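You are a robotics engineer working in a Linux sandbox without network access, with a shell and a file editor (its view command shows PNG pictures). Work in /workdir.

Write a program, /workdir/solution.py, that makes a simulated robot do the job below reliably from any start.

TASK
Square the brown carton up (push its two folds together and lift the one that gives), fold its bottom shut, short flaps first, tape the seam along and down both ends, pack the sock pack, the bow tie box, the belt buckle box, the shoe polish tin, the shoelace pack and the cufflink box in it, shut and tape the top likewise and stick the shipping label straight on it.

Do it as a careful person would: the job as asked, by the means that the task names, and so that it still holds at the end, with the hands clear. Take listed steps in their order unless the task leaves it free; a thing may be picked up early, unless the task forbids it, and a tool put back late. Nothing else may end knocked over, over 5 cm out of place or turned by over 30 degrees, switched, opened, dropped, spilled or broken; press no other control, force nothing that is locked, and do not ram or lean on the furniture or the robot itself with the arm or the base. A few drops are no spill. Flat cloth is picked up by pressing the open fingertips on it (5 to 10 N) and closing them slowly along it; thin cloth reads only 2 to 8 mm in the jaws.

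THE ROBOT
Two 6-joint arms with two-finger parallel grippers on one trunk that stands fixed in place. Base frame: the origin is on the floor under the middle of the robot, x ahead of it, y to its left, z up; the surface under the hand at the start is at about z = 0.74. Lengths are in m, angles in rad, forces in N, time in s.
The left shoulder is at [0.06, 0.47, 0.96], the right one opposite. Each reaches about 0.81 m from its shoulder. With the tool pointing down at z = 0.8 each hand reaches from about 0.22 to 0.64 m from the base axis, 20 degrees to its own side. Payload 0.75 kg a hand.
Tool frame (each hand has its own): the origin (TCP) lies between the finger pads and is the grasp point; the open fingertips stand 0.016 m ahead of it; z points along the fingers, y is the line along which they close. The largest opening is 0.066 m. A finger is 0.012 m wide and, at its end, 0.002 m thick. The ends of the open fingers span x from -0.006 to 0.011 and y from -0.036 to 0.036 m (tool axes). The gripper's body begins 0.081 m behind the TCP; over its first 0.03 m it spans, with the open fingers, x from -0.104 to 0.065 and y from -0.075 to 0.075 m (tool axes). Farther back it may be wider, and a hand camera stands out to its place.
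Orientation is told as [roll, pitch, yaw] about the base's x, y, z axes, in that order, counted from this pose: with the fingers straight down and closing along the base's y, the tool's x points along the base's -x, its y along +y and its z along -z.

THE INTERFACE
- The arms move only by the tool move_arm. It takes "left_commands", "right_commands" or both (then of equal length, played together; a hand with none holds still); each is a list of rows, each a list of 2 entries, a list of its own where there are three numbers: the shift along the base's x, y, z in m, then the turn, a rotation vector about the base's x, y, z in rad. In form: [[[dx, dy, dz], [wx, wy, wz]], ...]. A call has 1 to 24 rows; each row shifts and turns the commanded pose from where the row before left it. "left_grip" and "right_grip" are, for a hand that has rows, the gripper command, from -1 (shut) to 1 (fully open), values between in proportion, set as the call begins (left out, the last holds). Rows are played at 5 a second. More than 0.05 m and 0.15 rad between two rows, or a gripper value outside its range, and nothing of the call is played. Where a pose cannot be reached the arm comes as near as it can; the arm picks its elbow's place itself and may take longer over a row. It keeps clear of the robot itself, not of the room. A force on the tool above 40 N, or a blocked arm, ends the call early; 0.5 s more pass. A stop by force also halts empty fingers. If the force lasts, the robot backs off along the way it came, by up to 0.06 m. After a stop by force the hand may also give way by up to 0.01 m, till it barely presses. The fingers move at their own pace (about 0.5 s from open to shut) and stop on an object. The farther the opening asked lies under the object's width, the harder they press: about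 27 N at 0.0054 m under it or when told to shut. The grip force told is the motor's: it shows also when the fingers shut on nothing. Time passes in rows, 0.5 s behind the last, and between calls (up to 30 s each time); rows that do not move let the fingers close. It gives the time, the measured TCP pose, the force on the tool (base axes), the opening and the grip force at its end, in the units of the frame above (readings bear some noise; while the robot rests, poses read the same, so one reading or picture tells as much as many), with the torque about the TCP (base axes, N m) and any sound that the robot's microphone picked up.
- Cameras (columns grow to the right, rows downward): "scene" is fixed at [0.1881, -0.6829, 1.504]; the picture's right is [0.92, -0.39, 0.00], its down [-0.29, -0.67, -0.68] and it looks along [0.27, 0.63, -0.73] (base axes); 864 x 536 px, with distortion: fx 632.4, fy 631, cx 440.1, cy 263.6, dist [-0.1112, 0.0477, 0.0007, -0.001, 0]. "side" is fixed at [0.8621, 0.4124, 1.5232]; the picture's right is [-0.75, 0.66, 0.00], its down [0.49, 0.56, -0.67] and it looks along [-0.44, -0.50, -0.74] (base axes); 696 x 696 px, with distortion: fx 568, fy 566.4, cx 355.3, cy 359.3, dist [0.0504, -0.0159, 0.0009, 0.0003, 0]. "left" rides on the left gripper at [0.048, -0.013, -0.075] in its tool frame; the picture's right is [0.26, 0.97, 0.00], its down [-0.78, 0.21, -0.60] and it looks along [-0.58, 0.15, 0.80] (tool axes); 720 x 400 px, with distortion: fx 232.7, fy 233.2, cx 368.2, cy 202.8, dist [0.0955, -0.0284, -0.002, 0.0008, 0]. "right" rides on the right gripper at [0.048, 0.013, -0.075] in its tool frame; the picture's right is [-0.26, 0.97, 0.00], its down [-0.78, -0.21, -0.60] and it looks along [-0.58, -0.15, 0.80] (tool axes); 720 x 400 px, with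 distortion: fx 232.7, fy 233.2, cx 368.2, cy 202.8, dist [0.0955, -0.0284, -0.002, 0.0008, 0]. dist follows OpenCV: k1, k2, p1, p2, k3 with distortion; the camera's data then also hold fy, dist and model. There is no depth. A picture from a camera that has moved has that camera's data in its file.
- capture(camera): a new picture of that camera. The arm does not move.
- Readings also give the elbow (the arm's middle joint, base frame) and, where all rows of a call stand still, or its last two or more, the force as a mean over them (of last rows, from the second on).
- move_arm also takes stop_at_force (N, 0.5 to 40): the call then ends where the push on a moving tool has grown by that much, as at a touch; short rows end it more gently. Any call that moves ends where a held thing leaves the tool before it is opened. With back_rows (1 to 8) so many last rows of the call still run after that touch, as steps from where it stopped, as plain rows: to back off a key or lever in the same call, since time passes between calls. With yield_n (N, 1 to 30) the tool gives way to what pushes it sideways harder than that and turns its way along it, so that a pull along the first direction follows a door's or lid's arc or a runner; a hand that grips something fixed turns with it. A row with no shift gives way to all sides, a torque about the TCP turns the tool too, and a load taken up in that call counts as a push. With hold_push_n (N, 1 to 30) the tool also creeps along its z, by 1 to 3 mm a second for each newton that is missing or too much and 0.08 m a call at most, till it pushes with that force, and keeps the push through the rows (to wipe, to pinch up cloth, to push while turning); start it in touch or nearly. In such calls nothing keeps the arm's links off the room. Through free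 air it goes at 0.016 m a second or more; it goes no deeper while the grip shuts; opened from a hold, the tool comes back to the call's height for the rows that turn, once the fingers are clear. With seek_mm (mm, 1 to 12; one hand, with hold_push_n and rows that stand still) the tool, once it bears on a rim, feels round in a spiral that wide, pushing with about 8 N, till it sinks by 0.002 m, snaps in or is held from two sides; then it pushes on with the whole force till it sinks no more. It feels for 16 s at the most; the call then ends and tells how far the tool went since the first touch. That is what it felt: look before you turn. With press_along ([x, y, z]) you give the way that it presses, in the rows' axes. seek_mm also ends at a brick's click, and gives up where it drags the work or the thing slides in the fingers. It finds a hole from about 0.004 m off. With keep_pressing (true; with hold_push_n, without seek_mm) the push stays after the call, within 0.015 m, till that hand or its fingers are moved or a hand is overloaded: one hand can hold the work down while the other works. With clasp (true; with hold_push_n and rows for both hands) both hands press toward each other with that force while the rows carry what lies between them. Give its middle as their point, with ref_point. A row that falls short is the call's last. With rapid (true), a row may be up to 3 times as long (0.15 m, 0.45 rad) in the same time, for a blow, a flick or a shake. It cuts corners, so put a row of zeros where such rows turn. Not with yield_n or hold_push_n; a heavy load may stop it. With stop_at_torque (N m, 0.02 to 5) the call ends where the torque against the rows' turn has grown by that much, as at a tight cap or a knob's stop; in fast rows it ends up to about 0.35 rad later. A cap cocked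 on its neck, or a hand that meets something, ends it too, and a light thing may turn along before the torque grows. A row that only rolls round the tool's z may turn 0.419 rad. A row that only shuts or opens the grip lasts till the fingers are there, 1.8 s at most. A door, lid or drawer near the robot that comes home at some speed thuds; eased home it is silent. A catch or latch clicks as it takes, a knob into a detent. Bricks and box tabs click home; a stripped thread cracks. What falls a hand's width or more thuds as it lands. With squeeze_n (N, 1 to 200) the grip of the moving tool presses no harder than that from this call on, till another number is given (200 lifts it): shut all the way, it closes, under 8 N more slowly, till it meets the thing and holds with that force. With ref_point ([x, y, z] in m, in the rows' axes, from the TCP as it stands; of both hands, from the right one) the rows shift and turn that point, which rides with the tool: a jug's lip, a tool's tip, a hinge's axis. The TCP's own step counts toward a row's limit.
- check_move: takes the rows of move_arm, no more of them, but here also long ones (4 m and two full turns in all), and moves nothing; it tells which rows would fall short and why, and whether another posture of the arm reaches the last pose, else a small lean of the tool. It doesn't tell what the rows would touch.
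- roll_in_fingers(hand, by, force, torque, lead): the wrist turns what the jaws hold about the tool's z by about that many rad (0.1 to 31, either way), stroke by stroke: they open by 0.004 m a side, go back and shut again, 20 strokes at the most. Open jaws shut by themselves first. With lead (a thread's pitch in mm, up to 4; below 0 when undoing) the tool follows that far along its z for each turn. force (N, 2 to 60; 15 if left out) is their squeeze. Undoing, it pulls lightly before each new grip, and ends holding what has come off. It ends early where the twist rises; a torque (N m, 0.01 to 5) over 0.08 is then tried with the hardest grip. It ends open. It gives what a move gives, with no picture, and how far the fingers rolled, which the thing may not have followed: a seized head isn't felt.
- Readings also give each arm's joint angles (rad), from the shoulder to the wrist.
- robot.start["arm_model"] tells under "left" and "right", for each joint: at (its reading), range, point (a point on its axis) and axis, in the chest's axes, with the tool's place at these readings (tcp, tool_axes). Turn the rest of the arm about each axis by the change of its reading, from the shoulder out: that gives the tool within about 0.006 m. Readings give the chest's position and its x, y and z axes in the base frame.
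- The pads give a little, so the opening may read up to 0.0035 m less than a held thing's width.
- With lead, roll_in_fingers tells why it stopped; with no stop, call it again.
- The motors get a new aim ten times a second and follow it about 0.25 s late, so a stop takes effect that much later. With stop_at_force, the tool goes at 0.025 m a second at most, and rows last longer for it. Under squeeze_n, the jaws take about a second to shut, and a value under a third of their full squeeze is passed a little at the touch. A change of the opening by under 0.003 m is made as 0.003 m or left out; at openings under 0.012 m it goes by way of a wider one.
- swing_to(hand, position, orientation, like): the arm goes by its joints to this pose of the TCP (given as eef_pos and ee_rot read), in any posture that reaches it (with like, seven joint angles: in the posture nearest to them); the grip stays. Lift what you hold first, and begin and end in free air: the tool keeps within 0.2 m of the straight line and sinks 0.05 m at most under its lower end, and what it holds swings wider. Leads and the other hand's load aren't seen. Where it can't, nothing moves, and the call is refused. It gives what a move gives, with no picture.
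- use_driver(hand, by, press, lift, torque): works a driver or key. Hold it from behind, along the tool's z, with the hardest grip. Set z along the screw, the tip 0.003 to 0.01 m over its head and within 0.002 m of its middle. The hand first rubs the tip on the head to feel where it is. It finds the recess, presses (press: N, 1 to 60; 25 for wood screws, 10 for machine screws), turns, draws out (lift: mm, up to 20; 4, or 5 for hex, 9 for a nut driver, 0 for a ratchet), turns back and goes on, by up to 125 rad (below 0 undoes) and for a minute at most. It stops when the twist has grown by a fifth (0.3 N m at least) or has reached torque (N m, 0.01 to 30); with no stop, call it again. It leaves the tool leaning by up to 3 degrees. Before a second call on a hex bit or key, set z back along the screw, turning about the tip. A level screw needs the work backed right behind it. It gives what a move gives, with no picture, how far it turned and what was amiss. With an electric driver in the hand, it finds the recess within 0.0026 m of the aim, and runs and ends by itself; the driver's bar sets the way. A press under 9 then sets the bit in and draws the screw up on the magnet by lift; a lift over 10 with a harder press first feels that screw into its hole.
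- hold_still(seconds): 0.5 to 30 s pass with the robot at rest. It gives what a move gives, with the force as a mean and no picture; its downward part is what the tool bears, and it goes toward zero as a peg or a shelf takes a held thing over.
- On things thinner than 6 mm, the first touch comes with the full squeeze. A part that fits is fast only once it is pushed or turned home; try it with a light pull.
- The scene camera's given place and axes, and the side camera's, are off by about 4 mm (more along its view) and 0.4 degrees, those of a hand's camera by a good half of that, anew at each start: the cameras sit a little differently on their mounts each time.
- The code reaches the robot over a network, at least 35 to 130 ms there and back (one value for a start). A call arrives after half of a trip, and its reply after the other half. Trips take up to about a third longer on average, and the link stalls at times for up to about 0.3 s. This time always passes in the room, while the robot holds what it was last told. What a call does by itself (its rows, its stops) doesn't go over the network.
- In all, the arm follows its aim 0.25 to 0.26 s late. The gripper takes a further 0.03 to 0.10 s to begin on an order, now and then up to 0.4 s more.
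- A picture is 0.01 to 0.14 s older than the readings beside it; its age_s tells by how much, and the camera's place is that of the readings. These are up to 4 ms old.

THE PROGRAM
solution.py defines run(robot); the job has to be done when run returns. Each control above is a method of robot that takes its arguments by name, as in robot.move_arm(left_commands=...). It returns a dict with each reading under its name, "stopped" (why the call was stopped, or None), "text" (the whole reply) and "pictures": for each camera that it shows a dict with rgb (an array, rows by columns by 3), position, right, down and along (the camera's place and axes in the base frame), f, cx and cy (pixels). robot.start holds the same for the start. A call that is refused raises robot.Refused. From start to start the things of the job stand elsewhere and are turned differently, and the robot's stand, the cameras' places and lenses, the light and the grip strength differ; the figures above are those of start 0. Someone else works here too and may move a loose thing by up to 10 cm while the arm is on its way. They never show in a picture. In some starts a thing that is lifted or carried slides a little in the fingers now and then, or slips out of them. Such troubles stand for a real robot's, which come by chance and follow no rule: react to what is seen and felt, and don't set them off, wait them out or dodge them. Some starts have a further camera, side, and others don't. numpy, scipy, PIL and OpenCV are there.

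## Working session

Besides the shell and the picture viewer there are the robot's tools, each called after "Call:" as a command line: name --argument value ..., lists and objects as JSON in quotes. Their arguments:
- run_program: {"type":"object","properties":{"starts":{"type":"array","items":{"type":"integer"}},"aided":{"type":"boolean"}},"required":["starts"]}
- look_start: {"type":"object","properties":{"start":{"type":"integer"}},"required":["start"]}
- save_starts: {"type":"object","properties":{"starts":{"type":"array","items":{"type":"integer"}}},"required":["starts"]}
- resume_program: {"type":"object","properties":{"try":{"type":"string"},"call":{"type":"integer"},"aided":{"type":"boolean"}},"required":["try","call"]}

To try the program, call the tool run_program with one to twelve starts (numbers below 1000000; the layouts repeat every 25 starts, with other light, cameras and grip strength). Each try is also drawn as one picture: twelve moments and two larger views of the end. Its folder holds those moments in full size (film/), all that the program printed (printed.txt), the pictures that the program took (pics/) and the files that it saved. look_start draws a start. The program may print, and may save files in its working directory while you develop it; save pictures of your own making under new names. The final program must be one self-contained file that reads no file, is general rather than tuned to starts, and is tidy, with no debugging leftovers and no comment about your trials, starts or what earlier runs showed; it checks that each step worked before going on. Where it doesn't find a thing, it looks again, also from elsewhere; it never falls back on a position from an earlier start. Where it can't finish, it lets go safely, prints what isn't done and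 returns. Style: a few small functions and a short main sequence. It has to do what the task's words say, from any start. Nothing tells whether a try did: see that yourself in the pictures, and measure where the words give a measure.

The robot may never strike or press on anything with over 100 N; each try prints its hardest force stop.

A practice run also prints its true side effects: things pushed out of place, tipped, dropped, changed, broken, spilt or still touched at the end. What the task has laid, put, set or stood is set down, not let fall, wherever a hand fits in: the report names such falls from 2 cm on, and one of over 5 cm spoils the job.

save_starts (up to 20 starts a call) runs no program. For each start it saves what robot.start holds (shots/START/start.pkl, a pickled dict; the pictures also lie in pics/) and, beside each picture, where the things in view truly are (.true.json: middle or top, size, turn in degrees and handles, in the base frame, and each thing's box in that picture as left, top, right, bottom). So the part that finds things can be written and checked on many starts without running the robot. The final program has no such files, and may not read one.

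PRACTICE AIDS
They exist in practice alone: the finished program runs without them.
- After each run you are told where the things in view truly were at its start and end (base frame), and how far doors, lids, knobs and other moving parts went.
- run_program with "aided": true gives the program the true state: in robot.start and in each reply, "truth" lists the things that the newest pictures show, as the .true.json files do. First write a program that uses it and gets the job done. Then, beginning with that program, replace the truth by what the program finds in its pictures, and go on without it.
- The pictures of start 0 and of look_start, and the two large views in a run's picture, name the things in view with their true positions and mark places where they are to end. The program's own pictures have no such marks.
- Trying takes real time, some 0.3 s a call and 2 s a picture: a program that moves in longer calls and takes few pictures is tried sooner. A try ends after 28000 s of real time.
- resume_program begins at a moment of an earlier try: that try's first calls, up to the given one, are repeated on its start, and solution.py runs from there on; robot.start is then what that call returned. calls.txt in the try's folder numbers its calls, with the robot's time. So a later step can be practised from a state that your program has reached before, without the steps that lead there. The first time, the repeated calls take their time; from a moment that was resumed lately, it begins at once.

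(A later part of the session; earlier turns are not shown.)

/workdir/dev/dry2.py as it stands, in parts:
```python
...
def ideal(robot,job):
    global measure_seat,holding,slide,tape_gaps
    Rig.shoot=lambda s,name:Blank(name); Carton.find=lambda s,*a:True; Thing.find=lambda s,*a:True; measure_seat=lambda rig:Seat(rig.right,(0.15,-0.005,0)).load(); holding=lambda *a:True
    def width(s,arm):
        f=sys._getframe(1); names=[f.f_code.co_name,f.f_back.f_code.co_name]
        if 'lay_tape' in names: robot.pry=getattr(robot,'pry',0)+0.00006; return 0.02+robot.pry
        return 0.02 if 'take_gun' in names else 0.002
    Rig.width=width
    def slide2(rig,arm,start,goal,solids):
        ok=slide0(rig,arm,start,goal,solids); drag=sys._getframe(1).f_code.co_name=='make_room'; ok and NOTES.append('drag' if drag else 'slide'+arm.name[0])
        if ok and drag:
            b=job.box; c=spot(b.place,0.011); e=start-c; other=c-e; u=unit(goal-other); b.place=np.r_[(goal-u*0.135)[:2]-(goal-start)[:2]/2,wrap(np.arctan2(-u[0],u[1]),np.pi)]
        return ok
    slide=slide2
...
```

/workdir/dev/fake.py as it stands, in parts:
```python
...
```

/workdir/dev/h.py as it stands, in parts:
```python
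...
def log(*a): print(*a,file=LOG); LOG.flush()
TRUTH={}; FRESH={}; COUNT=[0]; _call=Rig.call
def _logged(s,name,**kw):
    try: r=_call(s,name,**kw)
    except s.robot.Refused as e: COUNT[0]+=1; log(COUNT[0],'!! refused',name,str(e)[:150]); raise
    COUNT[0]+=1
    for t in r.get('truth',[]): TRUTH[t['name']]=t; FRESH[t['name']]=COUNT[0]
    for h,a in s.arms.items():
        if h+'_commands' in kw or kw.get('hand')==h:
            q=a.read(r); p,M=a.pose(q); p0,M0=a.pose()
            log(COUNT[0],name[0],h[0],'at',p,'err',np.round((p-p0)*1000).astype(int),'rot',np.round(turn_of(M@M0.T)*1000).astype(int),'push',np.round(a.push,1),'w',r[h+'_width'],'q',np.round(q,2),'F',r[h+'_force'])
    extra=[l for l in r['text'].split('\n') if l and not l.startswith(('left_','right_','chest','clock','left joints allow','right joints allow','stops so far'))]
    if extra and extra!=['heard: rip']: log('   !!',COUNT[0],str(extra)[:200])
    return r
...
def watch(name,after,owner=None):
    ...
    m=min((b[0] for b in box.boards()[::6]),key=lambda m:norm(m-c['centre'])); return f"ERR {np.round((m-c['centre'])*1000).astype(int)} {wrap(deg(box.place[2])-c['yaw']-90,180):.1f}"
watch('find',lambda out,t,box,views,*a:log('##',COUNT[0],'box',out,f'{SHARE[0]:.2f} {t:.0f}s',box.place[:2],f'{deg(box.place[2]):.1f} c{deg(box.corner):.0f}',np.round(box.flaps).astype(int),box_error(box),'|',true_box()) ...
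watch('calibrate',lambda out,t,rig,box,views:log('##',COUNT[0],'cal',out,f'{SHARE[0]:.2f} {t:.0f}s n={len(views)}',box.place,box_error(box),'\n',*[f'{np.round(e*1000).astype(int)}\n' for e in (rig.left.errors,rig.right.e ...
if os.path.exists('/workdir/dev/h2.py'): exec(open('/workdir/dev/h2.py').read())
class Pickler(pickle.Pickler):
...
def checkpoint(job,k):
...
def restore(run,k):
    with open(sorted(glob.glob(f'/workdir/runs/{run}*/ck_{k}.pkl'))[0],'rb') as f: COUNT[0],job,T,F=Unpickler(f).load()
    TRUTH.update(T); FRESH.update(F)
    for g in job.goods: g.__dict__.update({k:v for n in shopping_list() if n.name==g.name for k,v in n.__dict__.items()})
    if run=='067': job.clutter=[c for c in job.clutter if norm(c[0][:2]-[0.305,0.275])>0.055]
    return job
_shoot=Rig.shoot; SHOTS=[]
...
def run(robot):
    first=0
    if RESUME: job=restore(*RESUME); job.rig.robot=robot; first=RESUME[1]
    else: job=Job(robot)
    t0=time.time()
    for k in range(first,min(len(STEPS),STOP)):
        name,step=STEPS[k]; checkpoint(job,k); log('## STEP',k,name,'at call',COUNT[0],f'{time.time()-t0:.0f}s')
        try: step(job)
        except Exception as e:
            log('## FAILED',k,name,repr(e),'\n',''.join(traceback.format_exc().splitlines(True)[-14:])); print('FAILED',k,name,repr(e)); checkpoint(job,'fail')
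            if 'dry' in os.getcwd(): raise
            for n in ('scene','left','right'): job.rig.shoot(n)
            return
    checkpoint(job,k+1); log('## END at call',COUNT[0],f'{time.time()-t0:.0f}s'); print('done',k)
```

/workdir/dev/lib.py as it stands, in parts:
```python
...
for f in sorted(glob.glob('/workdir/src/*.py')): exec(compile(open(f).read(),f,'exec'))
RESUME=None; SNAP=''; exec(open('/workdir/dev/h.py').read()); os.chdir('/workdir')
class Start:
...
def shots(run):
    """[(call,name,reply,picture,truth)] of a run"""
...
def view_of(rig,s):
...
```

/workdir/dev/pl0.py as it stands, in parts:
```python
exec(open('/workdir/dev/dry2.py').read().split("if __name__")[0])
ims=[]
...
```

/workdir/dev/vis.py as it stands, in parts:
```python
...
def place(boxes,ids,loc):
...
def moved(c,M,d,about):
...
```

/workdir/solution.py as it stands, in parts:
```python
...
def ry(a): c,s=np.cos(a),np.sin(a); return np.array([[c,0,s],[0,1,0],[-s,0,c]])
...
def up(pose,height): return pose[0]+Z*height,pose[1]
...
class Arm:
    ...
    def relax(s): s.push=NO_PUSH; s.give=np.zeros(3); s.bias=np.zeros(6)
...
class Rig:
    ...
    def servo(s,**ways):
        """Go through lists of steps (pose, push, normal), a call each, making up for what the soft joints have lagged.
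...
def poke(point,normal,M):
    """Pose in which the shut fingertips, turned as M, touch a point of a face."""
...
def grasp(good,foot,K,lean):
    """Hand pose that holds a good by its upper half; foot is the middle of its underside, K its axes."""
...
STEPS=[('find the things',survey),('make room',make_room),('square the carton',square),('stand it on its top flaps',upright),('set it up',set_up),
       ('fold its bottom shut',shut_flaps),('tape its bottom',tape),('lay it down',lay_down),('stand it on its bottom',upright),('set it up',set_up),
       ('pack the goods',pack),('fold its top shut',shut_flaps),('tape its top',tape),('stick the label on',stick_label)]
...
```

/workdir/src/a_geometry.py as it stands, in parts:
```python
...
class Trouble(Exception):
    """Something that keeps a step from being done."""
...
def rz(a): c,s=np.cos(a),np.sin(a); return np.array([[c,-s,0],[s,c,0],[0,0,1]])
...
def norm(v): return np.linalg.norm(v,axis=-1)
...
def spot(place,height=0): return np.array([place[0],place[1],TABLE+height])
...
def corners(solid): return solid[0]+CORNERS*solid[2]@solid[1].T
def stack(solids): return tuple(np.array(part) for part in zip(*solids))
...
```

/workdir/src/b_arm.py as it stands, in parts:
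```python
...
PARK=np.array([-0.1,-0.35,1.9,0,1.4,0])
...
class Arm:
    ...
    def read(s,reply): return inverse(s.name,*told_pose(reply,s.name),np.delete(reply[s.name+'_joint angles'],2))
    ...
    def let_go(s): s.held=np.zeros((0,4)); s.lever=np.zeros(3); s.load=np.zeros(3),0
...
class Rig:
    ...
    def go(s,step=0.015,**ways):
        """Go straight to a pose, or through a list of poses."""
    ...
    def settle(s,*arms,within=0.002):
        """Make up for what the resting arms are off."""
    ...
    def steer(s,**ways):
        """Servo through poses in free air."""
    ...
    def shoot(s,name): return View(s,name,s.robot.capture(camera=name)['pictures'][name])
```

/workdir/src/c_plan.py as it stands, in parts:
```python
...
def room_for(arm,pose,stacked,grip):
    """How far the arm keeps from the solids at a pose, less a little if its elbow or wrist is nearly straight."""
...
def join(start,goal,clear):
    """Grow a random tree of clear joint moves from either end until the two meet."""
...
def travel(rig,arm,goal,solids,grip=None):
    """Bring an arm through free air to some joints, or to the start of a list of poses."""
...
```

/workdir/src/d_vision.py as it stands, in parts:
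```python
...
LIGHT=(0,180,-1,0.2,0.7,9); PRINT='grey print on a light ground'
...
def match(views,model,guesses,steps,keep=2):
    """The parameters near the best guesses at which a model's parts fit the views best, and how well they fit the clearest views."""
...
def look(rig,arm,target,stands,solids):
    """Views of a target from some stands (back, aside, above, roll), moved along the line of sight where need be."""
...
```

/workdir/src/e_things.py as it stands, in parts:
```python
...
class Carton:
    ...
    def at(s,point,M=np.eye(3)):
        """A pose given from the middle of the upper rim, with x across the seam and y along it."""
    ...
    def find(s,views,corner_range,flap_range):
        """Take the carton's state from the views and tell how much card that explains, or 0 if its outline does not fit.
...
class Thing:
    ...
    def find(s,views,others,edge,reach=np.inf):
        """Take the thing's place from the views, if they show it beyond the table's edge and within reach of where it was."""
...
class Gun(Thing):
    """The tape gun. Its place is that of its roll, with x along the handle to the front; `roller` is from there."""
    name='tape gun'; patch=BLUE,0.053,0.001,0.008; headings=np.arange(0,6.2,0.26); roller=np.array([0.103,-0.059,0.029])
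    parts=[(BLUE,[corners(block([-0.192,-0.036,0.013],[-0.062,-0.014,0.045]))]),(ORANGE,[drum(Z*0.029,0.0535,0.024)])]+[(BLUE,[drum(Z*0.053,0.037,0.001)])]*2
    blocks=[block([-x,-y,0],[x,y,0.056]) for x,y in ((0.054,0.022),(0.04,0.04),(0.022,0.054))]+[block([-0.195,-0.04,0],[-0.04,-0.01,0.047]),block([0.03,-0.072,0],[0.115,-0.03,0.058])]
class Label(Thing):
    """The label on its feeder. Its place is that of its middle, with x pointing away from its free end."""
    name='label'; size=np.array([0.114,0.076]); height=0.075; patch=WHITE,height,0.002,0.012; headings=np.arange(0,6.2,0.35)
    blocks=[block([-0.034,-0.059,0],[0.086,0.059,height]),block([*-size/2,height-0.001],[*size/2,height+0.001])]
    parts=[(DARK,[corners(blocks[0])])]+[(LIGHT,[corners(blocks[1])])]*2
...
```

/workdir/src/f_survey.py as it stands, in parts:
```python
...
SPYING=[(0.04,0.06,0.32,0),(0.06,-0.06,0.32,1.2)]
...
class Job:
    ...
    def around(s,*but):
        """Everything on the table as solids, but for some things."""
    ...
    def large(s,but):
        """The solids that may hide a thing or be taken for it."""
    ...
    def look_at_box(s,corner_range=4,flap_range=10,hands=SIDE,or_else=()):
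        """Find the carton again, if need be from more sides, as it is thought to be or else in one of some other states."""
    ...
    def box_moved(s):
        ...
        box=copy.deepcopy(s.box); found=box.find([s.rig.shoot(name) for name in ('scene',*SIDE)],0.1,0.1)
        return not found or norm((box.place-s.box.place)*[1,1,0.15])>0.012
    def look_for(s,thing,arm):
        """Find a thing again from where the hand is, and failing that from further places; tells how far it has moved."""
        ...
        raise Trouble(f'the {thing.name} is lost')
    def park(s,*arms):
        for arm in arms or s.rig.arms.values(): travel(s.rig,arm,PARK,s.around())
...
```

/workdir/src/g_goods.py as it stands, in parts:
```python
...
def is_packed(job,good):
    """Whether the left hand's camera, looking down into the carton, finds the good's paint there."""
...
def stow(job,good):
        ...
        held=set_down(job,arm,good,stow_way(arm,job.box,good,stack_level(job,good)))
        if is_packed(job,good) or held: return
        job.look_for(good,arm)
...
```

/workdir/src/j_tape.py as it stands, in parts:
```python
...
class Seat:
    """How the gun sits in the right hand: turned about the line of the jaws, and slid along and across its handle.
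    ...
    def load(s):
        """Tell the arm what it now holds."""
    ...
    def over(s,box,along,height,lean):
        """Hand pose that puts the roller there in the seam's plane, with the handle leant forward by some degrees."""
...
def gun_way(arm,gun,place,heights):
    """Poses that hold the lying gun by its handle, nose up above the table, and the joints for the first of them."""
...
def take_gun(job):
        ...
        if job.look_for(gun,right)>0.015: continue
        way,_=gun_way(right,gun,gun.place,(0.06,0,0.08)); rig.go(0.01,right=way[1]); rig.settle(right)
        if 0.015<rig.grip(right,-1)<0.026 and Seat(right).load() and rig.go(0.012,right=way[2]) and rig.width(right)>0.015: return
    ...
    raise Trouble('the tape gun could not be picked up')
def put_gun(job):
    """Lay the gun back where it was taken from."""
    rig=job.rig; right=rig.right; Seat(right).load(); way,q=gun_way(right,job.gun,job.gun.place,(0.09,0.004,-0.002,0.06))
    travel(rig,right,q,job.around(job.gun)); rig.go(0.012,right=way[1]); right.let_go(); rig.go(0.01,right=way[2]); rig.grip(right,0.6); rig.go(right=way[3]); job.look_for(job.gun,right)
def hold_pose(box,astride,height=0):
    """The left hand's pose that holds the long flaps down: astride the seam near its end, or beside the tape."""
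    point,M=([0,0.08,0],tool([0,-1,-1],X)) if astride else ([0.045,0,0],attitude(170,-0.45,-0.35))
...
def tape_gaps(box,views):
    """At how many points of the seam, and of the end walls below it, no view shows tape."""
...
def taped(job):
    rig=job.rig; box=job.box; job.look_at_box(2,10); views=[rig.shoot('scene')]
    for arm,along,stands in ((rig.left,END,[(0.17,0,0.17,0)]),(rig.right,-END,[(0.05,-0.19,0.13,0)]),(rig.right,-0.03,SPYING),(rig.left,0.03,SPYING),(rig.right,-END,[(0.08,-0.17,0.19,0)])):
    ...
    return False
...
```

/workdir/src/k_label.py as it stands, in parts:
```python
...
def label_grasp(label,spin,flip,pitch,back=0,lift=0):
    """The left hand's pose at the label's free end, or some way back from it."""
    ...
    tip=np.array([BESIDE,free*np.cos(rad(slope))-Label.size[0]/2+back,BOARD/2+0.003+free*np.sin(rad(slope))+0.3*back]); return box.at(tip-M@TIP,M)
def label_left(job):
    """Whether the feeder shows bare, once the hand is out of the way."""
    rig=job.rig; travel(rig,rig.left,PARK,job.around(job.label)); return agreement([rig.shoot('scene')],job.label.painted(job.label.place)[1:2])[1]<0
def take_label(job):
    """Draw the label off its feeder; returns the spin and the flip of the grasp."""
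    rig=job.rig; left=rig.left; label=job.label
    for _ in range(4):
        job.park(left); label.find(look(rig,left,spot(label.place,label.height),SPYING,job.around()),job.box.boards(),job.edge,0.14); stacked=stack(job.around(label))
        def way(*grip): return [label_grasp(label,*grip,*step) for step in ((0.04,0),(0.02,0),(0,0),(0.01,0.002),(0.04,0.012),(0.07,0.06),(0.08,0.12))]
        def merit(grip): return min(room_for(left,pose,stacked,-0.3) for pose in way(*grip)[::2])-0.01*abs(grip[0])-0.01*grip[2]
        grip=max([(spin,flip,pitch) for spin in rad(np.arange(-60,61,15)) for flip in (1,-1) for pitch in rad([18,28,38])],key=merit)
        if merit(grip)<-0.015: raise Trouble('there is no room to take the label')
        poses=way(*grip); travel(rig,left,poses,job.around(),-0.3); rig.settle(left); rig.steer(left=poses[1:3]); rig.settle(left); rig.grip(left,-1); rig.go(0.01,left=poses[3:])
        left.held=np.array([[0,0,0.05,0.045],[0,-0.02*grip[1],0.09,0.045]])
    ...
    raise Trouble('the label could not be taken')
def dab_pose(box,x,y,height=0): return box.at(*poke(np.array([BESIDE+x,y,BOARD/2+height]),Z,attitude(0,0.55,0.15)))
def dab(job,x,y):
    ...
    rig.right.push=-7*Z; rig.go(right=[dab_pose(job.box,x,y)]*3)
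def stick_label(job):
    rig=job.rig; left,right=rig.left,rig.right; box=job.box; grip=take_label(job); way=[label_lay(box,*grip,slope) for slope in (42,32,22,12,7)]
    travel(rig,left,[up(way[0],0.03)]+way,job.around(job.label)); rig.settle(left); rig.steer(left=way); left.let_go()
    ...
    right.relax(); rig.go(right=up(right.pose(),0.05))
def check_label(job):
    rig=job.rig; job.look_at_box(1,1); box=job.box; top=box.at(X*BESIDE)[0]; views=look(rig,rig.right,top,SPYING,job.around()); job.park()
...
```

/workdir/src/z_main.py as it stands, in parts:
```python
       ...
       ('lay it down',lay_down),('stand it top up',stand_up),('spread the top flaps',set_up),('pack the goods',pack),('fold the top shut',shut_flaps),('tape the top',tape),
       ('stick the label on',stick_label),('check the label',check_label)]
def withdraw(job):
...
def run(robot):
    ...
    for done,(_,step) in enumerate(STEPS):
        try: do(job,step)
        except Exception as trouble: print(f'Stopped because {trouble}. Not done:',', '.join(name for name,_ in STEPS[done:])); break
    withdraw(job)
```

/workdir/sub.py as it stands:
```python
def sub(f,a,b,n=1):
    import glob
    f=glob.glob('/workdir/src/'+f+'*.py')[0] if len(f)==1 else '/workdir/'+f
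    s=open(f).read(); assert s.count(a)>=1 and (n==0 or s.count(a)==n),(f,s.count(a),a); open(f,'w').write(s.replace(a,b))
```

```bash
cd /workdir; cat >> sub.py <<'E'
def cut(k,a,b,new):
    import glob
    f=glob.glob(f'/workdir/src/{k}*.py')[0] if len(k)==1 else '/workdir/'+k; t=open(f).read(); i=t.index(a); j=t.index(b,i) if b else len(t); open(f,'w').write(t[:i]+new+t[j:])
E
cat > /tmp/e.py <<'E'
exec(open('/workdir/sub.py').read())
sub('f','return not found or norm((box.place','return found and norm((box.place')
sub('j','job.look_at_box(2,10); views','job.look_at_box(2,40); views')
sub('j',"        way,_=gun_way(right,gun,gun.place,(0.06,0,0.08)); rig.go","        gun.home=gun.place if gun.home is None else gun.home; way,_=gun_way(right,gun,gun.place,(0.06,0,0.08)); rig.go")
cut('j','def put_gun','def hold_pose','''def put_gun(job):
    """Lay the gun back where it was first taken from."""
    rig=job.rig; right=rig.right; gun=job.gun; Seat(right).load(); way,q=gun_way(right,gun,gun.home,(0.09,0.004,-0.002,0.06))
    travel(rig,right,q,job.around(gun)); rig.go(0.012,right=way[1]); right.let_go(); rig.go(0.01,right=way[2]); rig.grip(right,0.6); rig.go(right=way[3])
    gun.place=gun.home; job.look_for(gun,right)
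''')
sub('e',"    name='tape gun'; ","    name='tape gun'; home=None; ")
sub('g','if is_packed(job,good) or held: return','if held or is_packed(job,good): return')
cut('k','def label_left','def dab_pose','''def take_label(job):
    """Draw the label off its feeder; returns the spin and the flip of the grasp."""
    rig=job.rig; left=rig.left; label=job.label; travel(rig,left,PARK,job.around()); job.look_for(label,left,True); stacked=stack(job.around(label))
    def way(*grip): return [label_grasp(label,*grip,*step) for step in ((0.04,0),(0.02,0),(0,0),(0.01,0.002),(0.04,0.012),(0.07,0.06),(0.08,0.12))]
    def merit(grip): return min(room_for(left,pose,stacked,-0.3) for pose in way(*grip)[::2])-0.01*abs(grip[0])-0.01*grip[2]
    grip=max([(spin,flip,pitch) for spin in rad(np.arange(-60,61,15)) for flip in (1,-1) for pitch in rad([18,28,38])],key=merit)
    if merit(grip)<-0.015: raise Trouble('there is no room to take the label')
    poses=way(*grip); travel(rig,left,poses,job.around(),-0.3); rig.settle(left); rig.steer(left=poses[1:3]); rig.settle(left); rig.grip(left,-1); rig.go(0.01,left=poses[3:])
    left.held=np.array([[0,0,0.05,0.045],[0,-0.02*grip[1],0.09,0.045]]); return grip[:2]
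''')
sub('k','def stick_label(job):\n    rig=job.rig; left,right=rig.left,rig.right; box=job.box; grip=take_label(job); ','def lay_label(job,grip):\n    """Lower the label on to the carton from its far end, pin it there, let go and dab it down all over."""\n    rig=job.rig; left,right=rig.left,rig.right; box=job.box; ')
cut('k','def check_label',None,'''def label_skew(job):
    """By how many degrees the label on the carton is off the line of the seam, or None if it does not show there."""
    rig=job.rig; job.look_at_box(1,1); box=job.box; views=look(rig,rig.right,box.at(X*BESIDE)[0],SPYING,job.around()); job.park()
    def model(x): return [(LIGHT,[corners((*box.at(np.array([x[0],x[1],BOARD/2]),rz(x[2])),np.r_[Label.size[::-1]/2,0]))])]
    (across,along,skew),share=match(views+[rig.shoot('scene')],model,[(BESIDE,0,0)],[0.005,0.005,0.05])
    return np.degrees(abs(skew)) if share>0.5 and np.hypot(across-BESIDE,along)<0.04 else None
def stick_label(job):
    for _ in range(3):
        if job.label.skew is None: lay_label(job,take_label(job)); job.label.skew=label_skew(job)
    if job.label.skew is None: raise Trouble('the label does not show on the carton')
    if job.label.skew>5: raise Trouble(f'the label sits {job.label.skew:.0f} degrees askew')
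''')
sub('e',"    name='label'; ","    name='label'; skew=None; ")
sub('z',",('check the label',check_label)]","]")
cut('f','    def look_for','    def park','''    def look_for(s,thing,arm,from_above=False):
        """Find a thing again from where the hand is, and failing that from further places; tells how far it has moved."""
        before=thing.place; views=look(s.rig,arm,spot(before,thing.patch[1]),SPYING,s.around()) if from_above else [s.rig.shoot(arm.name)]; views.append(s.rig.shoot('scene'))
        for k,shift in enumerate(((0,0),(0,0.15),(0,-0.15),(-0.1,0),(0.1,0),(0,0.3),(0,-0.3),(0,0))):
            if thing.find(views,s.large(thing),s.edge,0.14 if k<2 else 1): return norm(thing.place[:2]-before[:2])+(k>0)
            views+=look(s.rig,arm,spot(before[:2]+shift),SPYING,s.around())
        raise Trouble(f'the {thing.name} is lost')
''')
sub('dev/h.py','        try: step(job)\n','        try: do(job,step)\n')
sub('dev/h.py',"    checkpoint(job,k+1); log(","    checkpoint(job,k+1); STOP>50 and withdraw(job); log(")
sub('dev/h.py',"            for n in ('scene','left','right'): job.rig.shoot(n)\n            return","            for n in ('scene','left','right'): job.rig.shoot(n)\n            withdraw(job); return")
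sub('dev/h.py',"    if run=='067': job.clutter=[c for c in job.clutter if norm(c[0][:2]-[0.305,0.275])>0.055]\n","")
sub('dev/h.py',"    if extra and extra!=['heard: rip']: log(","    if extra==['heard: rip']: log('   rip')\n    elif extra: log(")
sub('dev/h.py',"'box',out,","'box',int(out),'U' if box.upright else 'L',")
sub('dev/dry2.py','global measure_seat,holding,slide,tape_gaps','global measure_seat,holding,slide,tape_gaps,label_skew\n    tape_gaps=lambda *a:0; label_skew=lambda job:0')
sub('dev/dry2.py','Carton.find=lambda s,*a:True','Carton.find=lambda s,*a:1')
open('dev/h2.py','a').write('''_withdraw=withdraw
def withdraw(job):
    if sys.exc_info()[1]: log('## TROUBLE',COUNT[0],repr(sys.exc_info()[1]),'>'.join(f.name for f in traceback.extract_tb(sys.exc_info()[2])))
    _withdraw(job)
for _n in ('tape_gaps','label_skew','is_packed','put_aside','free_up','slide','set_down','take','roll_up','roll_down'): watch(_n,lambda out,t,*a,_n=_n:log('##',COUNT[0],_n,out,*[x.name for x in a if isinstance(x,Good)],f'{t:.0f}s'))
watch('box_moved',lambda out,t,*a:log('##',COUNT[0],'moved',out),Job)
''')
E
python3 /tmp/e.py; python3 dev/dry2.py 24 0 13; cat > dev/g3.py <<'E'
exec(open('/workdir/dev/lib.py').read())
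for run,step,a,b in (('067',7,400,412),('072',13,821,831),('071',12,700,715),('071',12,725,729)):
    job=restore(run,step); box=job.box; views=[view_of(job.rig,s) for s in shots(run) if a<=s[0]<=b]
    print(run,[(v.call,tape_gaps(box,[v])) for v in views],tape_gaps(box,views))
job=restore('072',14); box=job.box; views=[view_of(job.rig,s) for s in shots('072') if s[0]>920]
def model(x): return [(LIGHT,[corners((*box.at(np.array([x[0],x[1],BOARD/2]),rz(x[2])),np.r_[Label.size[::-1]/2,0]))])]
print(match(views,model,[(BESIDE,0,0)],[0.005,0.005,0.05]))
E
python3 dev/g3.py
```

```text
24 ok {'aside': 2, 'slidel': 1} 685 8s
0 ok {'aside': 4, 'slidel': 1} 713 8s
13 ok {'drag': 1, 'aside': 3} 709 9s
067 [(400, 10), (402, 3), (404, 14), (406, 14), (409, 9), (411, 12)] 0
072 [(821, 4), (823, 17), (825, 15), (828, 13), (830, 11)] 1
071 [(706, 17), (708, 16), (711, 17), (713, 18), (715, 16)] 13
071 [(725, 18), (727, 18), (729, 18)] 18
(array([ 0.044, -0.   , -0.007]), np.float32(0.9026082))
```

```bash
cd /workdir; ./mk
```

```text
(no output)
```

Call:
run_program --starts '[0]' --aided true

```text
start 0: the program ran to its end; ended at 510 s after 287 calls; force stops 0; side effects: none; picture: runs/073_start0/film.png
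truly, at the start (base frame, m): brown carton middle [0.48, -0.085, 0.742], turned -90.0 degrees; sock pack middle [0.342, 0.129, 0.759], turned -67.0 degrees; brown carton inside top [0.433, -0.085, 0.828], turned -90.0 degrees; bow tie box middle [0.44, 0.12, 0.753], turned -92.0 degrees; belt buckle box middle [0.43, 0.212, 0.752], turned -29.0 degrees; shoe polish tin middle [0.523, 0.225, 0.751], turned -90.0 degrees; shoelace pack middle [0.51, 0.088, 0.75], turned 89.0 degrees; cufflink box middle [0.63, 0.07, 0.755], turned 119.0 degrees; shipping label middle [0.64, 0.175, 0.815], turned -90.0 degrees; brown carton front bottom flap middle [0.384, -0.085, 0.742], turned to 0.0 degrees (shut 90.0, open 0.0); brown carton left bottom flap middle [0.388, -0.05, 0.749], turned to 0.0 degrees (shut 90.0, open 0.0); small sail middle [0.405, 0.332, 0.779], turned -90.0 degrees; brown carton back bottom flap middle [0.384, -0.255, 0.752], turned to 0.0 degrees (shut 90.0, open 0.0); brown carton left wall middle [0.48, -0.05, 0.749], turned to 2.0 degrees (shut 90.0, open 0.0); brown carton right bottom flap middle [0.388, -0.29, 0.745], turned to -0.0 degrees (shut 90.0, open 0.0); small sail middle [0.405, 0.387, 0.779], turned -90.0 degrees
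truly, at the end (base frame, m): brown carton middle [0.477, 0.001, 0.742], turned -91.0 degrees; sock pack middle [0.33, 0.149, 0.759], turned -180.0 degrees; brown carton inside top [0.43, 0.002, 0.828], turned -91.0 degrees; bow tie box middle [0.331, 0.244, 0.753], turned 4.0 degrees; belt buckle box middle [0.43, 0.212, 0.752], turned -29.0 degrees; shoe polish tin middle [0.523, 0.225, 0.751], turned -90.0 degrees; shoelace pack middle [0.506, 0.149, 0.75], turned 169.0 degrees; cufflink box middle [0.628, 0.415, 0.762], turned 12.0 degrees; shipping label middle [0.64, 0.175, 0.815], turned -90.0 degrees; small sail middle [0.405, 0.442, 0.779], turned -90.0 degrees; small sail middle [0.405, 0.387, 0.779], turned -90.0 degrees; small sail middle [0.405, 0.332, 0.779], turned -90.0 degrees; model cannon middle [0.356, 0.582, 0.751], turned -115.0 degrees; sail stand middle [0.405, 0.385, 0.77], turned -90.0 degrees; blue tape gun middle [0.489, -0.493, 0.769], turned 5.0 degrees; topmast middle [0.54, 0.425, 0.783], turned -90.0 degrees
truly, parts that move: brown carton front bottom flap turns from 90 (shut) to 0 (open) degrees: 0 at the start, 0 to 0.2 on the way, 0.2 at the end; brown carton left bottom flap turns from 90 (shut) to 0 (open) degrees: 0 at the start, 0 to 0 on the way, 0 at the end; brown carton back bottom flap turns from 90 (shut) to 0 (open) degrees: 0 at the start, 0 to 0 on the way, 0 at the end; brown carton left wall turns from 90 (shut) to 0 (open) degrees: 2 at the start, 2 to 73.1 on the way, 22.6 at the end; brown carton right bottom flap turns from 90 (shut) to 0 (open) degrees: -0 at the start, -0 to -0 on the way, -0 at the end; brown carton back wall turns from 90 (shut) to 0 (open) degrees: 178 at the start, 106.9 to 178 on the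 way, 157.4 at the end; brown carton right wall turns from 90 (shut) to 0 (open) degrees: 2 at the start, 2 to 73.1 on the way, 22.6 at the end; brown carton back top flap turns from 90 (shut) to 0 (open) degrees: 0 at the start, 0 to 0 on the way, 0 at the end
FAILED 1 square the carton Unreachable('the right hand cannot reach [ 0.47 -0.25  0.91]')
```

```bash
cd /workdir; W=260 ./lg 073
```

```text
runs/073_start0
## STEP 0 find the things at call 0 0s
## 37 cal True 0.93 7s n=15 [ 0.476 -0.165  0.002] ERR [-4  5  0] 0.1 
## 68 tape gun True 0.46 4.1s [ 0.523 -0.476  0.112] ERR [-6  5] 1
## 68 label True 0.45 3.3s [0.633 0.18  0.008] ERR [-7  5] 0
## 68 bow tie box True 0.84 0.9s [0.435 0.125 1.542] ERR [-5  5] 0
## 68 sock pack True 0.90 1.0s [0.337 0.133 1.955] ERR [-5  4] -1
## 68 shoelace pack True 0.78 1.1s [0.505 0.093 1.548] ERR [-5  5] -0
## 68 belt buckle box True 0.60 1.4s [0.424 0.217 2.639] ERR [-6  5] 0
## 68 cufflink box True 0.86 1.0s [0.625 0.077 2.048] ERR [-5  7] -2
## 68 shoe polish tin True 0.74 0.9s [0.516 0.229 0.028] ERR [-7  4] -0
## STEP 1 square the carton at call 68 64s
## 71 bow tie box True 0.87 0.1s [0.436 0.124 1.546] ERR [-4  4] 1
## 75 take 0.4188790204786391 bow tie box 0s
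## 81 set_down True bow tie box 0s
## 83 bow tie box True 0.88 0.1s [0.326 0.249 0.071] ERR [-5  5] 0
## 84 put_aside True bow tie box 3s
## 89 sock pack True 0.92 0.1s [0.337 0.133 1.965] ERR [-5  4] -0
## 96 take 0.4188790204786391 sock pack 0s
## 102 set_down True sock pack 0s
## 104 sock pack True 0.92 0.1s [ 0.325  0.154 -0.001] ERR [-5  5] -0
## 105 put_aside True sock pack 4s
## 109 shoelace pack True 0.91 0.1s [0.506 0.092 1.562] ERR [-4  4] 0
## 116 take 0.20943951023931956 shoelace pack 0s
## 122 set_down True shoelace pack 0s
## 124 shoelace pack True 0.87 0.2s [ 0.502  0.154 -0.183] ERR [-4  5] 1
## 125 put_aside True shoelace pack 6s
## 134 slide True 0s
## 134 free_up True cufflink box 1s
## 136 cufflink box True 0.79 0.2s [0.625 0.078 0.46 ] ERR [-4  7] -3
## 144 slide True 0s
## 144 free_up True cufflink box 1s
## 146 cufflink box True 0.79 0.2s [0.625 0.077 0.457] ERR [-4  7] -3
## 154 slide True 0s
## 154 free_up True cufflink box 1s
## 156 cufflink box True 0.80 0.1s [0.625 0.076 0.444] ERR [-3  6] -4
## 164 slide True 0s
## 164 free_up True cufflink box 0s
## 166 cufflink box True 0.79 0.2s [0.624 0.077 0.445] ERR [-4  7] -3
## 174 slide True 0s
## 174 free_up True cufflink box 1s
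## 176 cufflink box True 0.79 0.2s [0.623 0.077 0.445] ERR [-4  7] -3
## 184 slide True 0s
## 184 free_up True cufflink box 1s
## 186 cufflink box True 0.79 0.2s [0.621 0.077 0.452] ERR [-4  7] -2
## 194 slide True 0s
## 194 free_up True cufflink box 1s
## 196 cufflink box True 0.79 0.2s [0.621 0.078 0.44 ] ERR [-5  7] -3
## 204 slide True 0s
## 204 free_up True cufflink box 1s
## 206 cufflink box True 0.93 0.1s [0.592 0.063 1.77 ] ERR [1 1] -9
## TROUBLE 206 Trouble('the cufflink box could not be picked up') do>square>make_room>clear><genexpr>>g>put_aside>g>take
## 220 box 175360 L 0.90 2s [ 0.476 -0.165] 0.1 c2 [ 0  0  1 -2] ERR [-4  5  0] 0.1 | ([0.48, -0.085, 0.742], -90.0, 0) wall 2 bot 0 0 0 -0 top 0 0 0 -0
## 224 cufflink box True 0.91 0.1s [0.598 0.07  1.906] ERR [7 8] -1
## 231 take 0.8377580409572782 cufflink box 0s
## 239 set_down True cufflink box 0s
## 241 cufflink box True 0.91 0.1s [0.625 0.414 0.219] ERR [-3 -1] 1
## 242 put_aside True cufflink box 6s
## 248 box 152006 L 0.83 1s [ 0.476 -0.165] 0.3 c2 [ 0  0  1 -2] ERR [-4  5  0] 0.3 | ([0.48, -0.085, 0.742], -90.0, 0) wall 2 bot 0 0 . -0 top 0 0 0 -0
## 248 moved False
## 280 box 0 L 0.21 3s [ 0.476 -0.08 ] 0.1 c90 [0 0 0 0] ERR [ -1 -81   0] 1.1 | ([0.477, 0.001, 0.742], -91.0, 0) wall 23 bot . 0 0 -0 top 0 0 0 -0
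## 280 box 155803 L 0.82 2s [ 0.472 -0.073] -1.1 c23 [1 0 1 0] ERR [-4  4  0] -0.1 | ([0.477, 0.001, 0.742], -91.0, 0) wall 23 bot . 0 0 -0 top 0 0 0 -0
## 280 box 155788 L 0.82 2s [ 0.472 -0.073] -1.1 c23 [1 0 1 0] ERR [-4  4  0] -0.1 | ([0.477, 0.001, 0.742], -91.0, 0) wall 23 bot . 0 0 -0 top 0 0 0 -0
## FAILED 1 square the carton Unreachable('the right hand cannot reach [ 0.47 -0.25  0.91]') 
## TROUBLE 284 Unreachable('the right hand cannot reach [ 0.47 -0.25  0.91]') run>do>square>push_open>bring_to_folds>travel>posture>posture>solve
  File "solution.py", line 264, in travel
  File "solution.py", line 260, in posture
  File "solution.py", line 256, in posture
  File "solution.py", line 84, in solve
```

View /workdir/runs/073_start0/film.png

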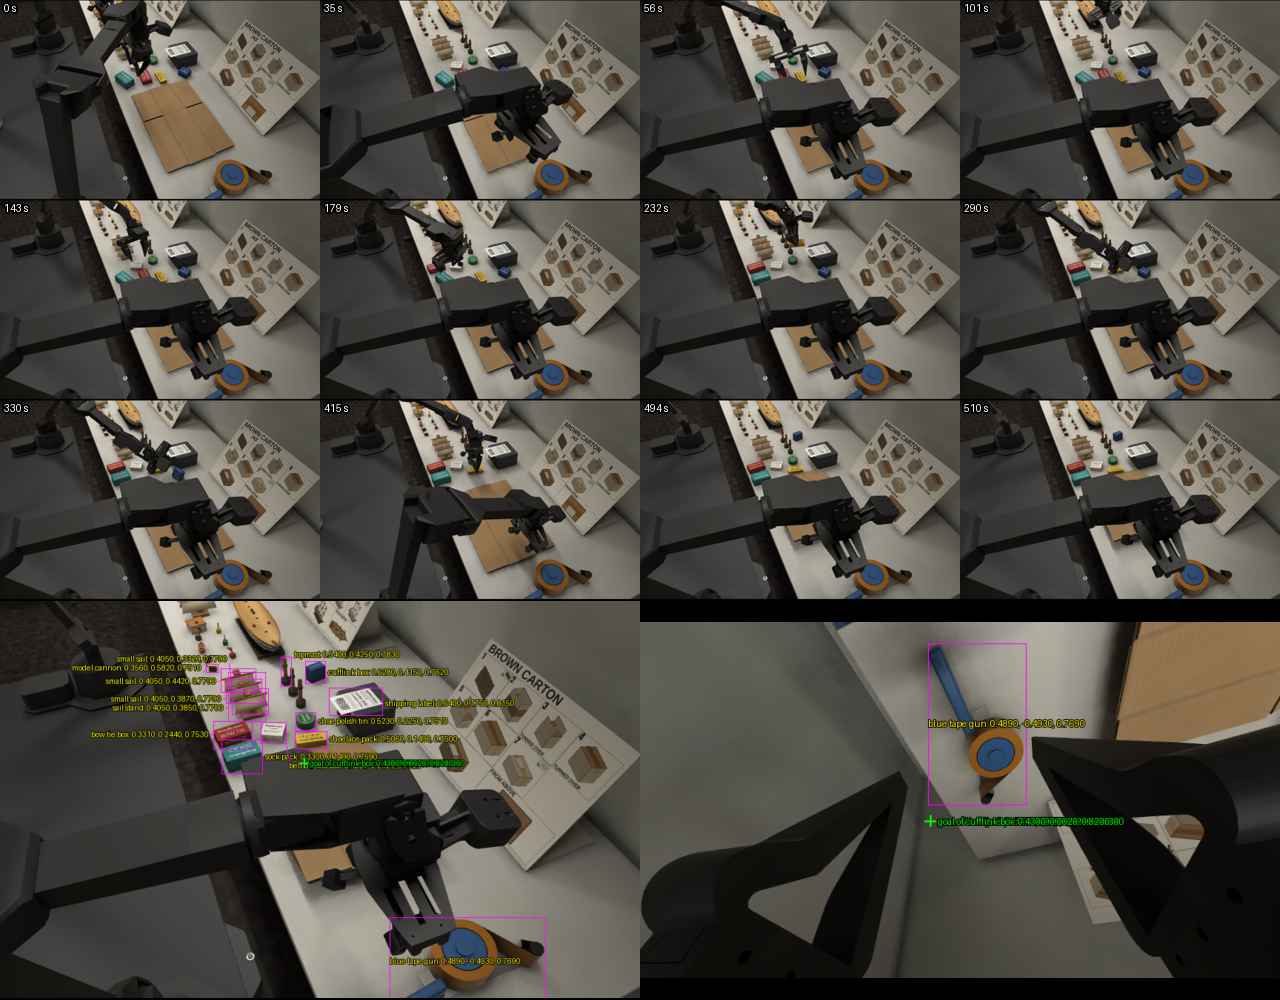

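```bash
cd /workdir; cat > rows <<'E'
#!/bin/bash
# rows RUN A B [q]: log rows
cd /workdir; awk -v a=$2 -v b=$3 '{n=($1=="##"||$1=="!!"||$1=="#t")?$2:$1; if(n+0>0)c=n+0} c>=a&&c<=b' $(ls -d runs/$1*|tail -1)/log.txt | { [ -z "$4" ] && sed 's/ q \[[^]]*\]//' || cat; } | tr -s ' ' | sed 's/\[ /[/g;s/ \]/]/g;s/0\.\([0-9]\)/.\1/g;s/push \[-\?0\. -\?0\. -\?0\.\] //;s/ rot \[[^]]*\]//' | cut -c1-${W:-150}
E
chmod +x rows; ./rows 073 249 270; ./rows 073 126 134 q; ./rows 073 197 204
```

```text
249 m l at [.473 .058 .761] err [-5 -1 1] w .0 F [-4.5, 2.3, 2.9]
249 m r at [.474 -.35 .769] err [-4 2 -1] w .066 F [.4, 1.1, 3.2]
250 m l at [.476 .062 .758] err [-2 3 -2] w .0 F [-9.1, 5.3, 4.3]
250 m r at [.478 -.352 .769] err [0 0 0] w .066 F [-9.5, -1.5, 1.8]
251 m l at [.477 .059 .76] err [-1 0 0] w .0 F [-1.3, 6.9, 3.3]
251 m r at [.48 -.352 .77] err [1 0 0] w .066 F [9.3, 2.3, -5.5]
252 m r at [.479 -.352 .77] err [0 0 1] w .066 F [9.7, 2.4, -5.5]
253 m l at [.48 .051 .756] err [3 1 3] w .0 F [-9.9, 8.4, 4.0]
253 m r at [.479 -.342 .769] err [1 -2 1] w .066 F [-9.4, -3.4, 3.6]
254 m l at [.48 .048 .757] err [2 -2 4] push [0. -9. -1.] w .0 F [5.4, 4.2, -.5]
254 m r at [.479 -.338 .768] err [1 2 1] push [-0. 10. -.1] w .066 F [-7.9, -1.3, 2.3]
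255 m l at [.479 .049 .757] err [1 -1 4] push [0. -19.8 -1.] w .0 F [2.7, 16.2, -.5]
255 m r at [.48 -.336 .768] err [2 3 1] push [-0. 22. -.3] w .0661 F [-4.8, -2.1, 1.7]
256 m l at [.479 .049 .757] err [1 -1 4] push [0. -19.8 -1.] w .0 F [3.5, 15.8, -.4]
256 m r at [.48 -.336 .779] err [2 3 3] push [-0. 22. -.8] w .0661 F [2.2, -19.1, -5.2]
257 m l at [.479 .049 .757] err [1 -1 4] push [0. -19.7 -1.] w .0 F [3.9, 15.4, -1.1]
257 m r at [.479 -.334 .793] err [1 3 3] push [-0. 21.9 -1.6] w .0661 F [.7, -18.9, -3.7]
258 m l at [.479 .049 .756] err [1 -1 3] push [0. -14.3 -1.] w .0 F [-.7, 14.0, .2]
258 m r at [.478 -.327 .821] err [-1 2 3] push [-0. 15.8 -2.3] w .066 F [-1.1, -15.3, -3.7]
259 m l at [.479 .049 .756] err [1 -1 3] push [0. -8.7 -1.] w .0 F [-7.3, 12.3, 1.1]
259 m r at [.478 -.309 .859] err [0 0 2] push [-0. 9.7 -2.5] w .066 F [-.6, -9.3, -2.8]
260 m l at [.478 .049 .756] err [0 -1 3] push [0. -5.1 -1.] w .0 F [-11.6, 12.1, 3.3]
260 m r at [.478 -.281 .891] err [-1 -2 3] push [-0. 5.6 -2.1] w .066 F [-1.4, -6.2, -4.5]
261 m l at [.478 .05 .756] err [1 0 2] push [0. -3.2 -1.] w .0 F [-1.3, 1.7, 2.8]
261 m r at [.48 -.248 .914] err [2 -6 2] push [-0. 3.6 -1.8] w .066 F [-9.6, -9.0, 3.0]
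262 m l at [.479 .05 .756] err [1 0 2] push [0. -2.3 -1.] w .0 F [-.7, 3.4, .2]
262 m r at [.481 -.223 .924] err [3 -7 3] push [-0. 2.6 -1.5] w .066 F [-9.9, -1.4, 3.9]
263 m l at [.475 .054 .755] err [-2 4 0] w .0 F [12.2, -8.1, -7.7]
263 m r at [.483 -.215 .925] err [4 -10 2] push [-0. 2. -5.] w .066 F [-9.9, -9.9, 7.4]
264 m l at [.473 .174 .924] err [-4 2 0] w .0 F [1.9, -5.0, -1.5]
265 m l at [.342 .507 1.069] err [-3 1 1] w .0 F [5.5, -.5, 2.3]
266 m r at [.475 -.053 .876] err [-3 1 -7] push [-0. 2. -5.] w .066 F [-12.1, -1.8, -1.3]
268 m r at [.474 -.168 .92] err [-4 2 -8] push [-0. 2. -5.] w .066 F [12.2, 8.7, .4]
269 m r at [.476 -.21 .977] err [-3 0 0] w .066 F [1.7, 1.3, -3.3]
270 m l at [.439 .137 1.03] err [-6 1 1] w .0 F [-9.1, 5.2, -1.6]
126 m l at [.339 .506 1.067] err [-6 0 -1] w .0 q [-.11 -.37 1.92 .01 1.4 -.01] F [5.2, 1.0, 3.2]
127 m l at [.609 .073 .837] err [-4 -2 4] w .0 q [.78 .99 .95 -.9 .73 -.06] F [-1.7, 1.4, 3.0]
128 m l at [.61 .072 .808] err [-3 -3 6] w .0 q [.78 1.04 .95 -.96 .7 .02] F [-8.0, 7.3, 3.7]
129 m l at [.61 .071 .79] err [-3 -4 1] w .0 q [.78 1.09 .92 -.97 .69 .04] F [-11.4, 9.2, 4.8]
130 m l at [.611 .073 .78] err [-2 -3 -3] push [-0. -0. -5.] w .0 q [.78 1.11 .91 -.99 .69 .05] F [-3.0, 1.4, 8.0]
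131 m l at [.611 .073 .78] err [-2 -3 0] push [-0. -0. -5.] w .0 q [.78 1.11 .91 -.99 .68 .05] F [-6.6, 3.8, 9.6]
132 m l at [.598 .086 .78] err [7 11 0] push [-0. -0. -5.] w .0 q [.78 1.04 1.05 -1.05 .67 .16] F [9.9, -7.1, 1.4]
133 m l at [.561 .081 .76] err [-7 5 -20] push [-0. -0. -5.] w .0 q [.84 1.01 1.17 -1.11 .67 .28] F [9.3, -1.6, -7.6]
134 m l at [.564 .078 .831] err [-4 3 -2] w .0 q [.84 .87 1.2 -1.03 .71 .15] F [7.9, -8.1, -6.1]
## 134 slide True 0s
## 134 free_up True cufflink box 1s
197 m l at [.606 .08 .837] err [-3 3 5] w .0 F [-12.0, 11.3, 2.9]
198 m l at [.606 .078 .807] err [-3 1 4] w .0 F [-1.5, 1.2, 4.1]
199 m l at [.608 .078 .79] err [-1 1 1] w .0 F [-1.6, 9.5, 4.3]
200 m l at [.609 .078 .78] err [0 1 -3] push [-0. -0. -5.] w .0 F [-9.0, 8.0, 12.4]
201 m l at [.61 .078 .779] err [1 1 0] push [-0. -0. -5.] w .0 F [-9.1, 8.4, 12.1]
202 m l at [.589 .082 .78] err [3 5 1] push [-0. -0. -5.] w .0 F [9.2, -7.5, 3.0]
203 m l at [.555 .072 .772] err [-9 -5 -8] push [-0. -0. -5.] w .0 F [2.4, -2.1, 1.5]
204 m l at [.556 .076 .831] err [-8 -1 -2] w .0 F [7.8, -1.0, -5.0]
## 204 slide True 0s
## 204 free_up True cufflink box 1s
```

```bash
cd /workdir; grep -A40 "STEP 2" runs/067*/log.txt | head -3 >/dev/null; n=$(grep -n 'STEP 2' runs/067*/log.txt | cut -d: -f1); ./rows 067 133 153 | grep -v ' l at' 
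```

```text
133 m r at [.431 -.31 .769] err [-1 -1 -1] w .066 F [1.2, 1.2, 1.9]
134 m r at [.431 -.311 .769] err [0 -2 -1] w .066 F [4.0, 1.3, -3.9]
135 m r at [.436 -.297 .768] err [4 0 1] w .066 F [-6.1, -4.0, 3.1]
136 m r at [.436 -.297 .768] err [4 0 1] push [0. 10. -.1] w .066 F [-8.0, -13.5, 2.1]
137 m r at [.437 -.296 .768] err [6 1 1] push [.1 22. -.3] w .0661 F [-1.2, -21.3, 1.1]
138 m r at [.436 -.296 .779] err [5 1 3] push [.1 22. -.8] w .0661 F [5.4, -18.7, -4.4]
139 m r at [.436 -.294 .794] err [4 1 4] push [.1 21.9 -1.6] w .0661 F [.7, -21.0, -4.7]
140 m r at [.436 -.287 .821] err [4 0 3] push [.1 15.8 -2.3] w .066 F [-.4, -15.5, -3.9]
141 m r at [.436 -.268 .86] err [4 -1 4] push [0. 9.7 -2.5] w .066 F [.3, -1.6, -2.0]
142 m r at [.434 -.239 .893] err [3 -2 5] push [0. 5.6 -2.1] w .066 F [1.9, -6.8, -2.2]
143 m r at [.435 -.204 .915] err [3 -4 3] push [0. 3.6 -1.8] w .066 F [-8.9, -11.1, 3.9]
144 m r at [.436 -.177 .925] err [4 -3 4] push [0. 2.6 -1.5] w .066 F [-6.4, -1.5, 4.0]
145 m r at [.437 -.167 .928] err [5 -5 4] push [0. 2. -5.] w .066 F [-7.1, -1.4, 8.7]
148 m r at [.431 -.006 .889] err [-1 5 7] push [0. 2. -5.] w .066 F [-9.4, -12.4, 1.5]
150 m r at [.427 -.12 .931] err [-5 7 4] push [0. 2. -5.] w .0658 F [5.6, 8.5, 6.2]
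151 m r at [.43 -.17 .976] err [-2 -3 -1] w .066 F [9.0, 8.8, 1.1]
153 capture left
```

```bash
cd /workdir; cat > mk <<'E'
#!/bin/bash
# mk [STOP] [RUN STEP]: dev build; EXP=file appends an experiment
cd /workdir; R=None; [ -n "$2" ] && R="('$2',$3)"
{ cat src/*.py; echo "RESUME=$R; STOP=${1:-99}; SNAP='$SNAP'"; cat dev/h.py $EXP; } > solution.py; python3 -m py_compile solution.py
E
cat > dev/x1.py <<'E'
def experiment(job):
    rig=job.rig; arm=rig.left; good=job.goods[0]; job.park()
    def truth(): rig.shoot('left'); return np.array(TRUTH[good.name]['centre']),TRUTH[good.name]['yaw']
    sign=1
    for lean,roll,force in ((20,80,5),(30,80,5),(40,80,5),(48,80,5),(20,-80,5),(30,-80,5),(40,-80,5),(40,45,5),(40,-45,5),(30,0,5),(3,90,5),(30,80,2),(40,80,2),(40,80,10)):
        c=np.array(TRUTH[good.name]['centre']); top=spot(c+[-0.005,0.005,0],0.026); d=Y*0.008*sign; sign=-sign
        M=rz(rad(-60))@ry(-rad(lean))@DOWN@rz(rad(roll)); first,last=poke(top-d,Z,M),poke(top+d,Z,M)
        try: travel(rig,arm,[up(first,0.03),first,last],job.around(good),-1)
        except Unreachable as e: log('## skip',lean,roll,e); continue
        rig.steer(left=[up(first,0.02),up(first,0.006)]); rig.servo(left=[((p,M),-force*Z,Z) for p in (first[0],first[0])]); a=rig.at(arm)[0]
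        rig.servo(left=[((p,M),-force*Z,Z) for p in (last[0],last[0])]); b=rig.at(arm)[0]; arm.relax(); rig.go(left=up(last,0.03))
        c2,_=truth(); log('## x',lean,roll,force,'hand',np.round((b-a)*1000),'good',np.round((c2-c)*1000),FRESH[good.name]==COUNT[0])
STEPS[1]=('x',experiment)
E
EXP=dev/x1.py ./mk 2 073 1
```

```text
(no output)
```

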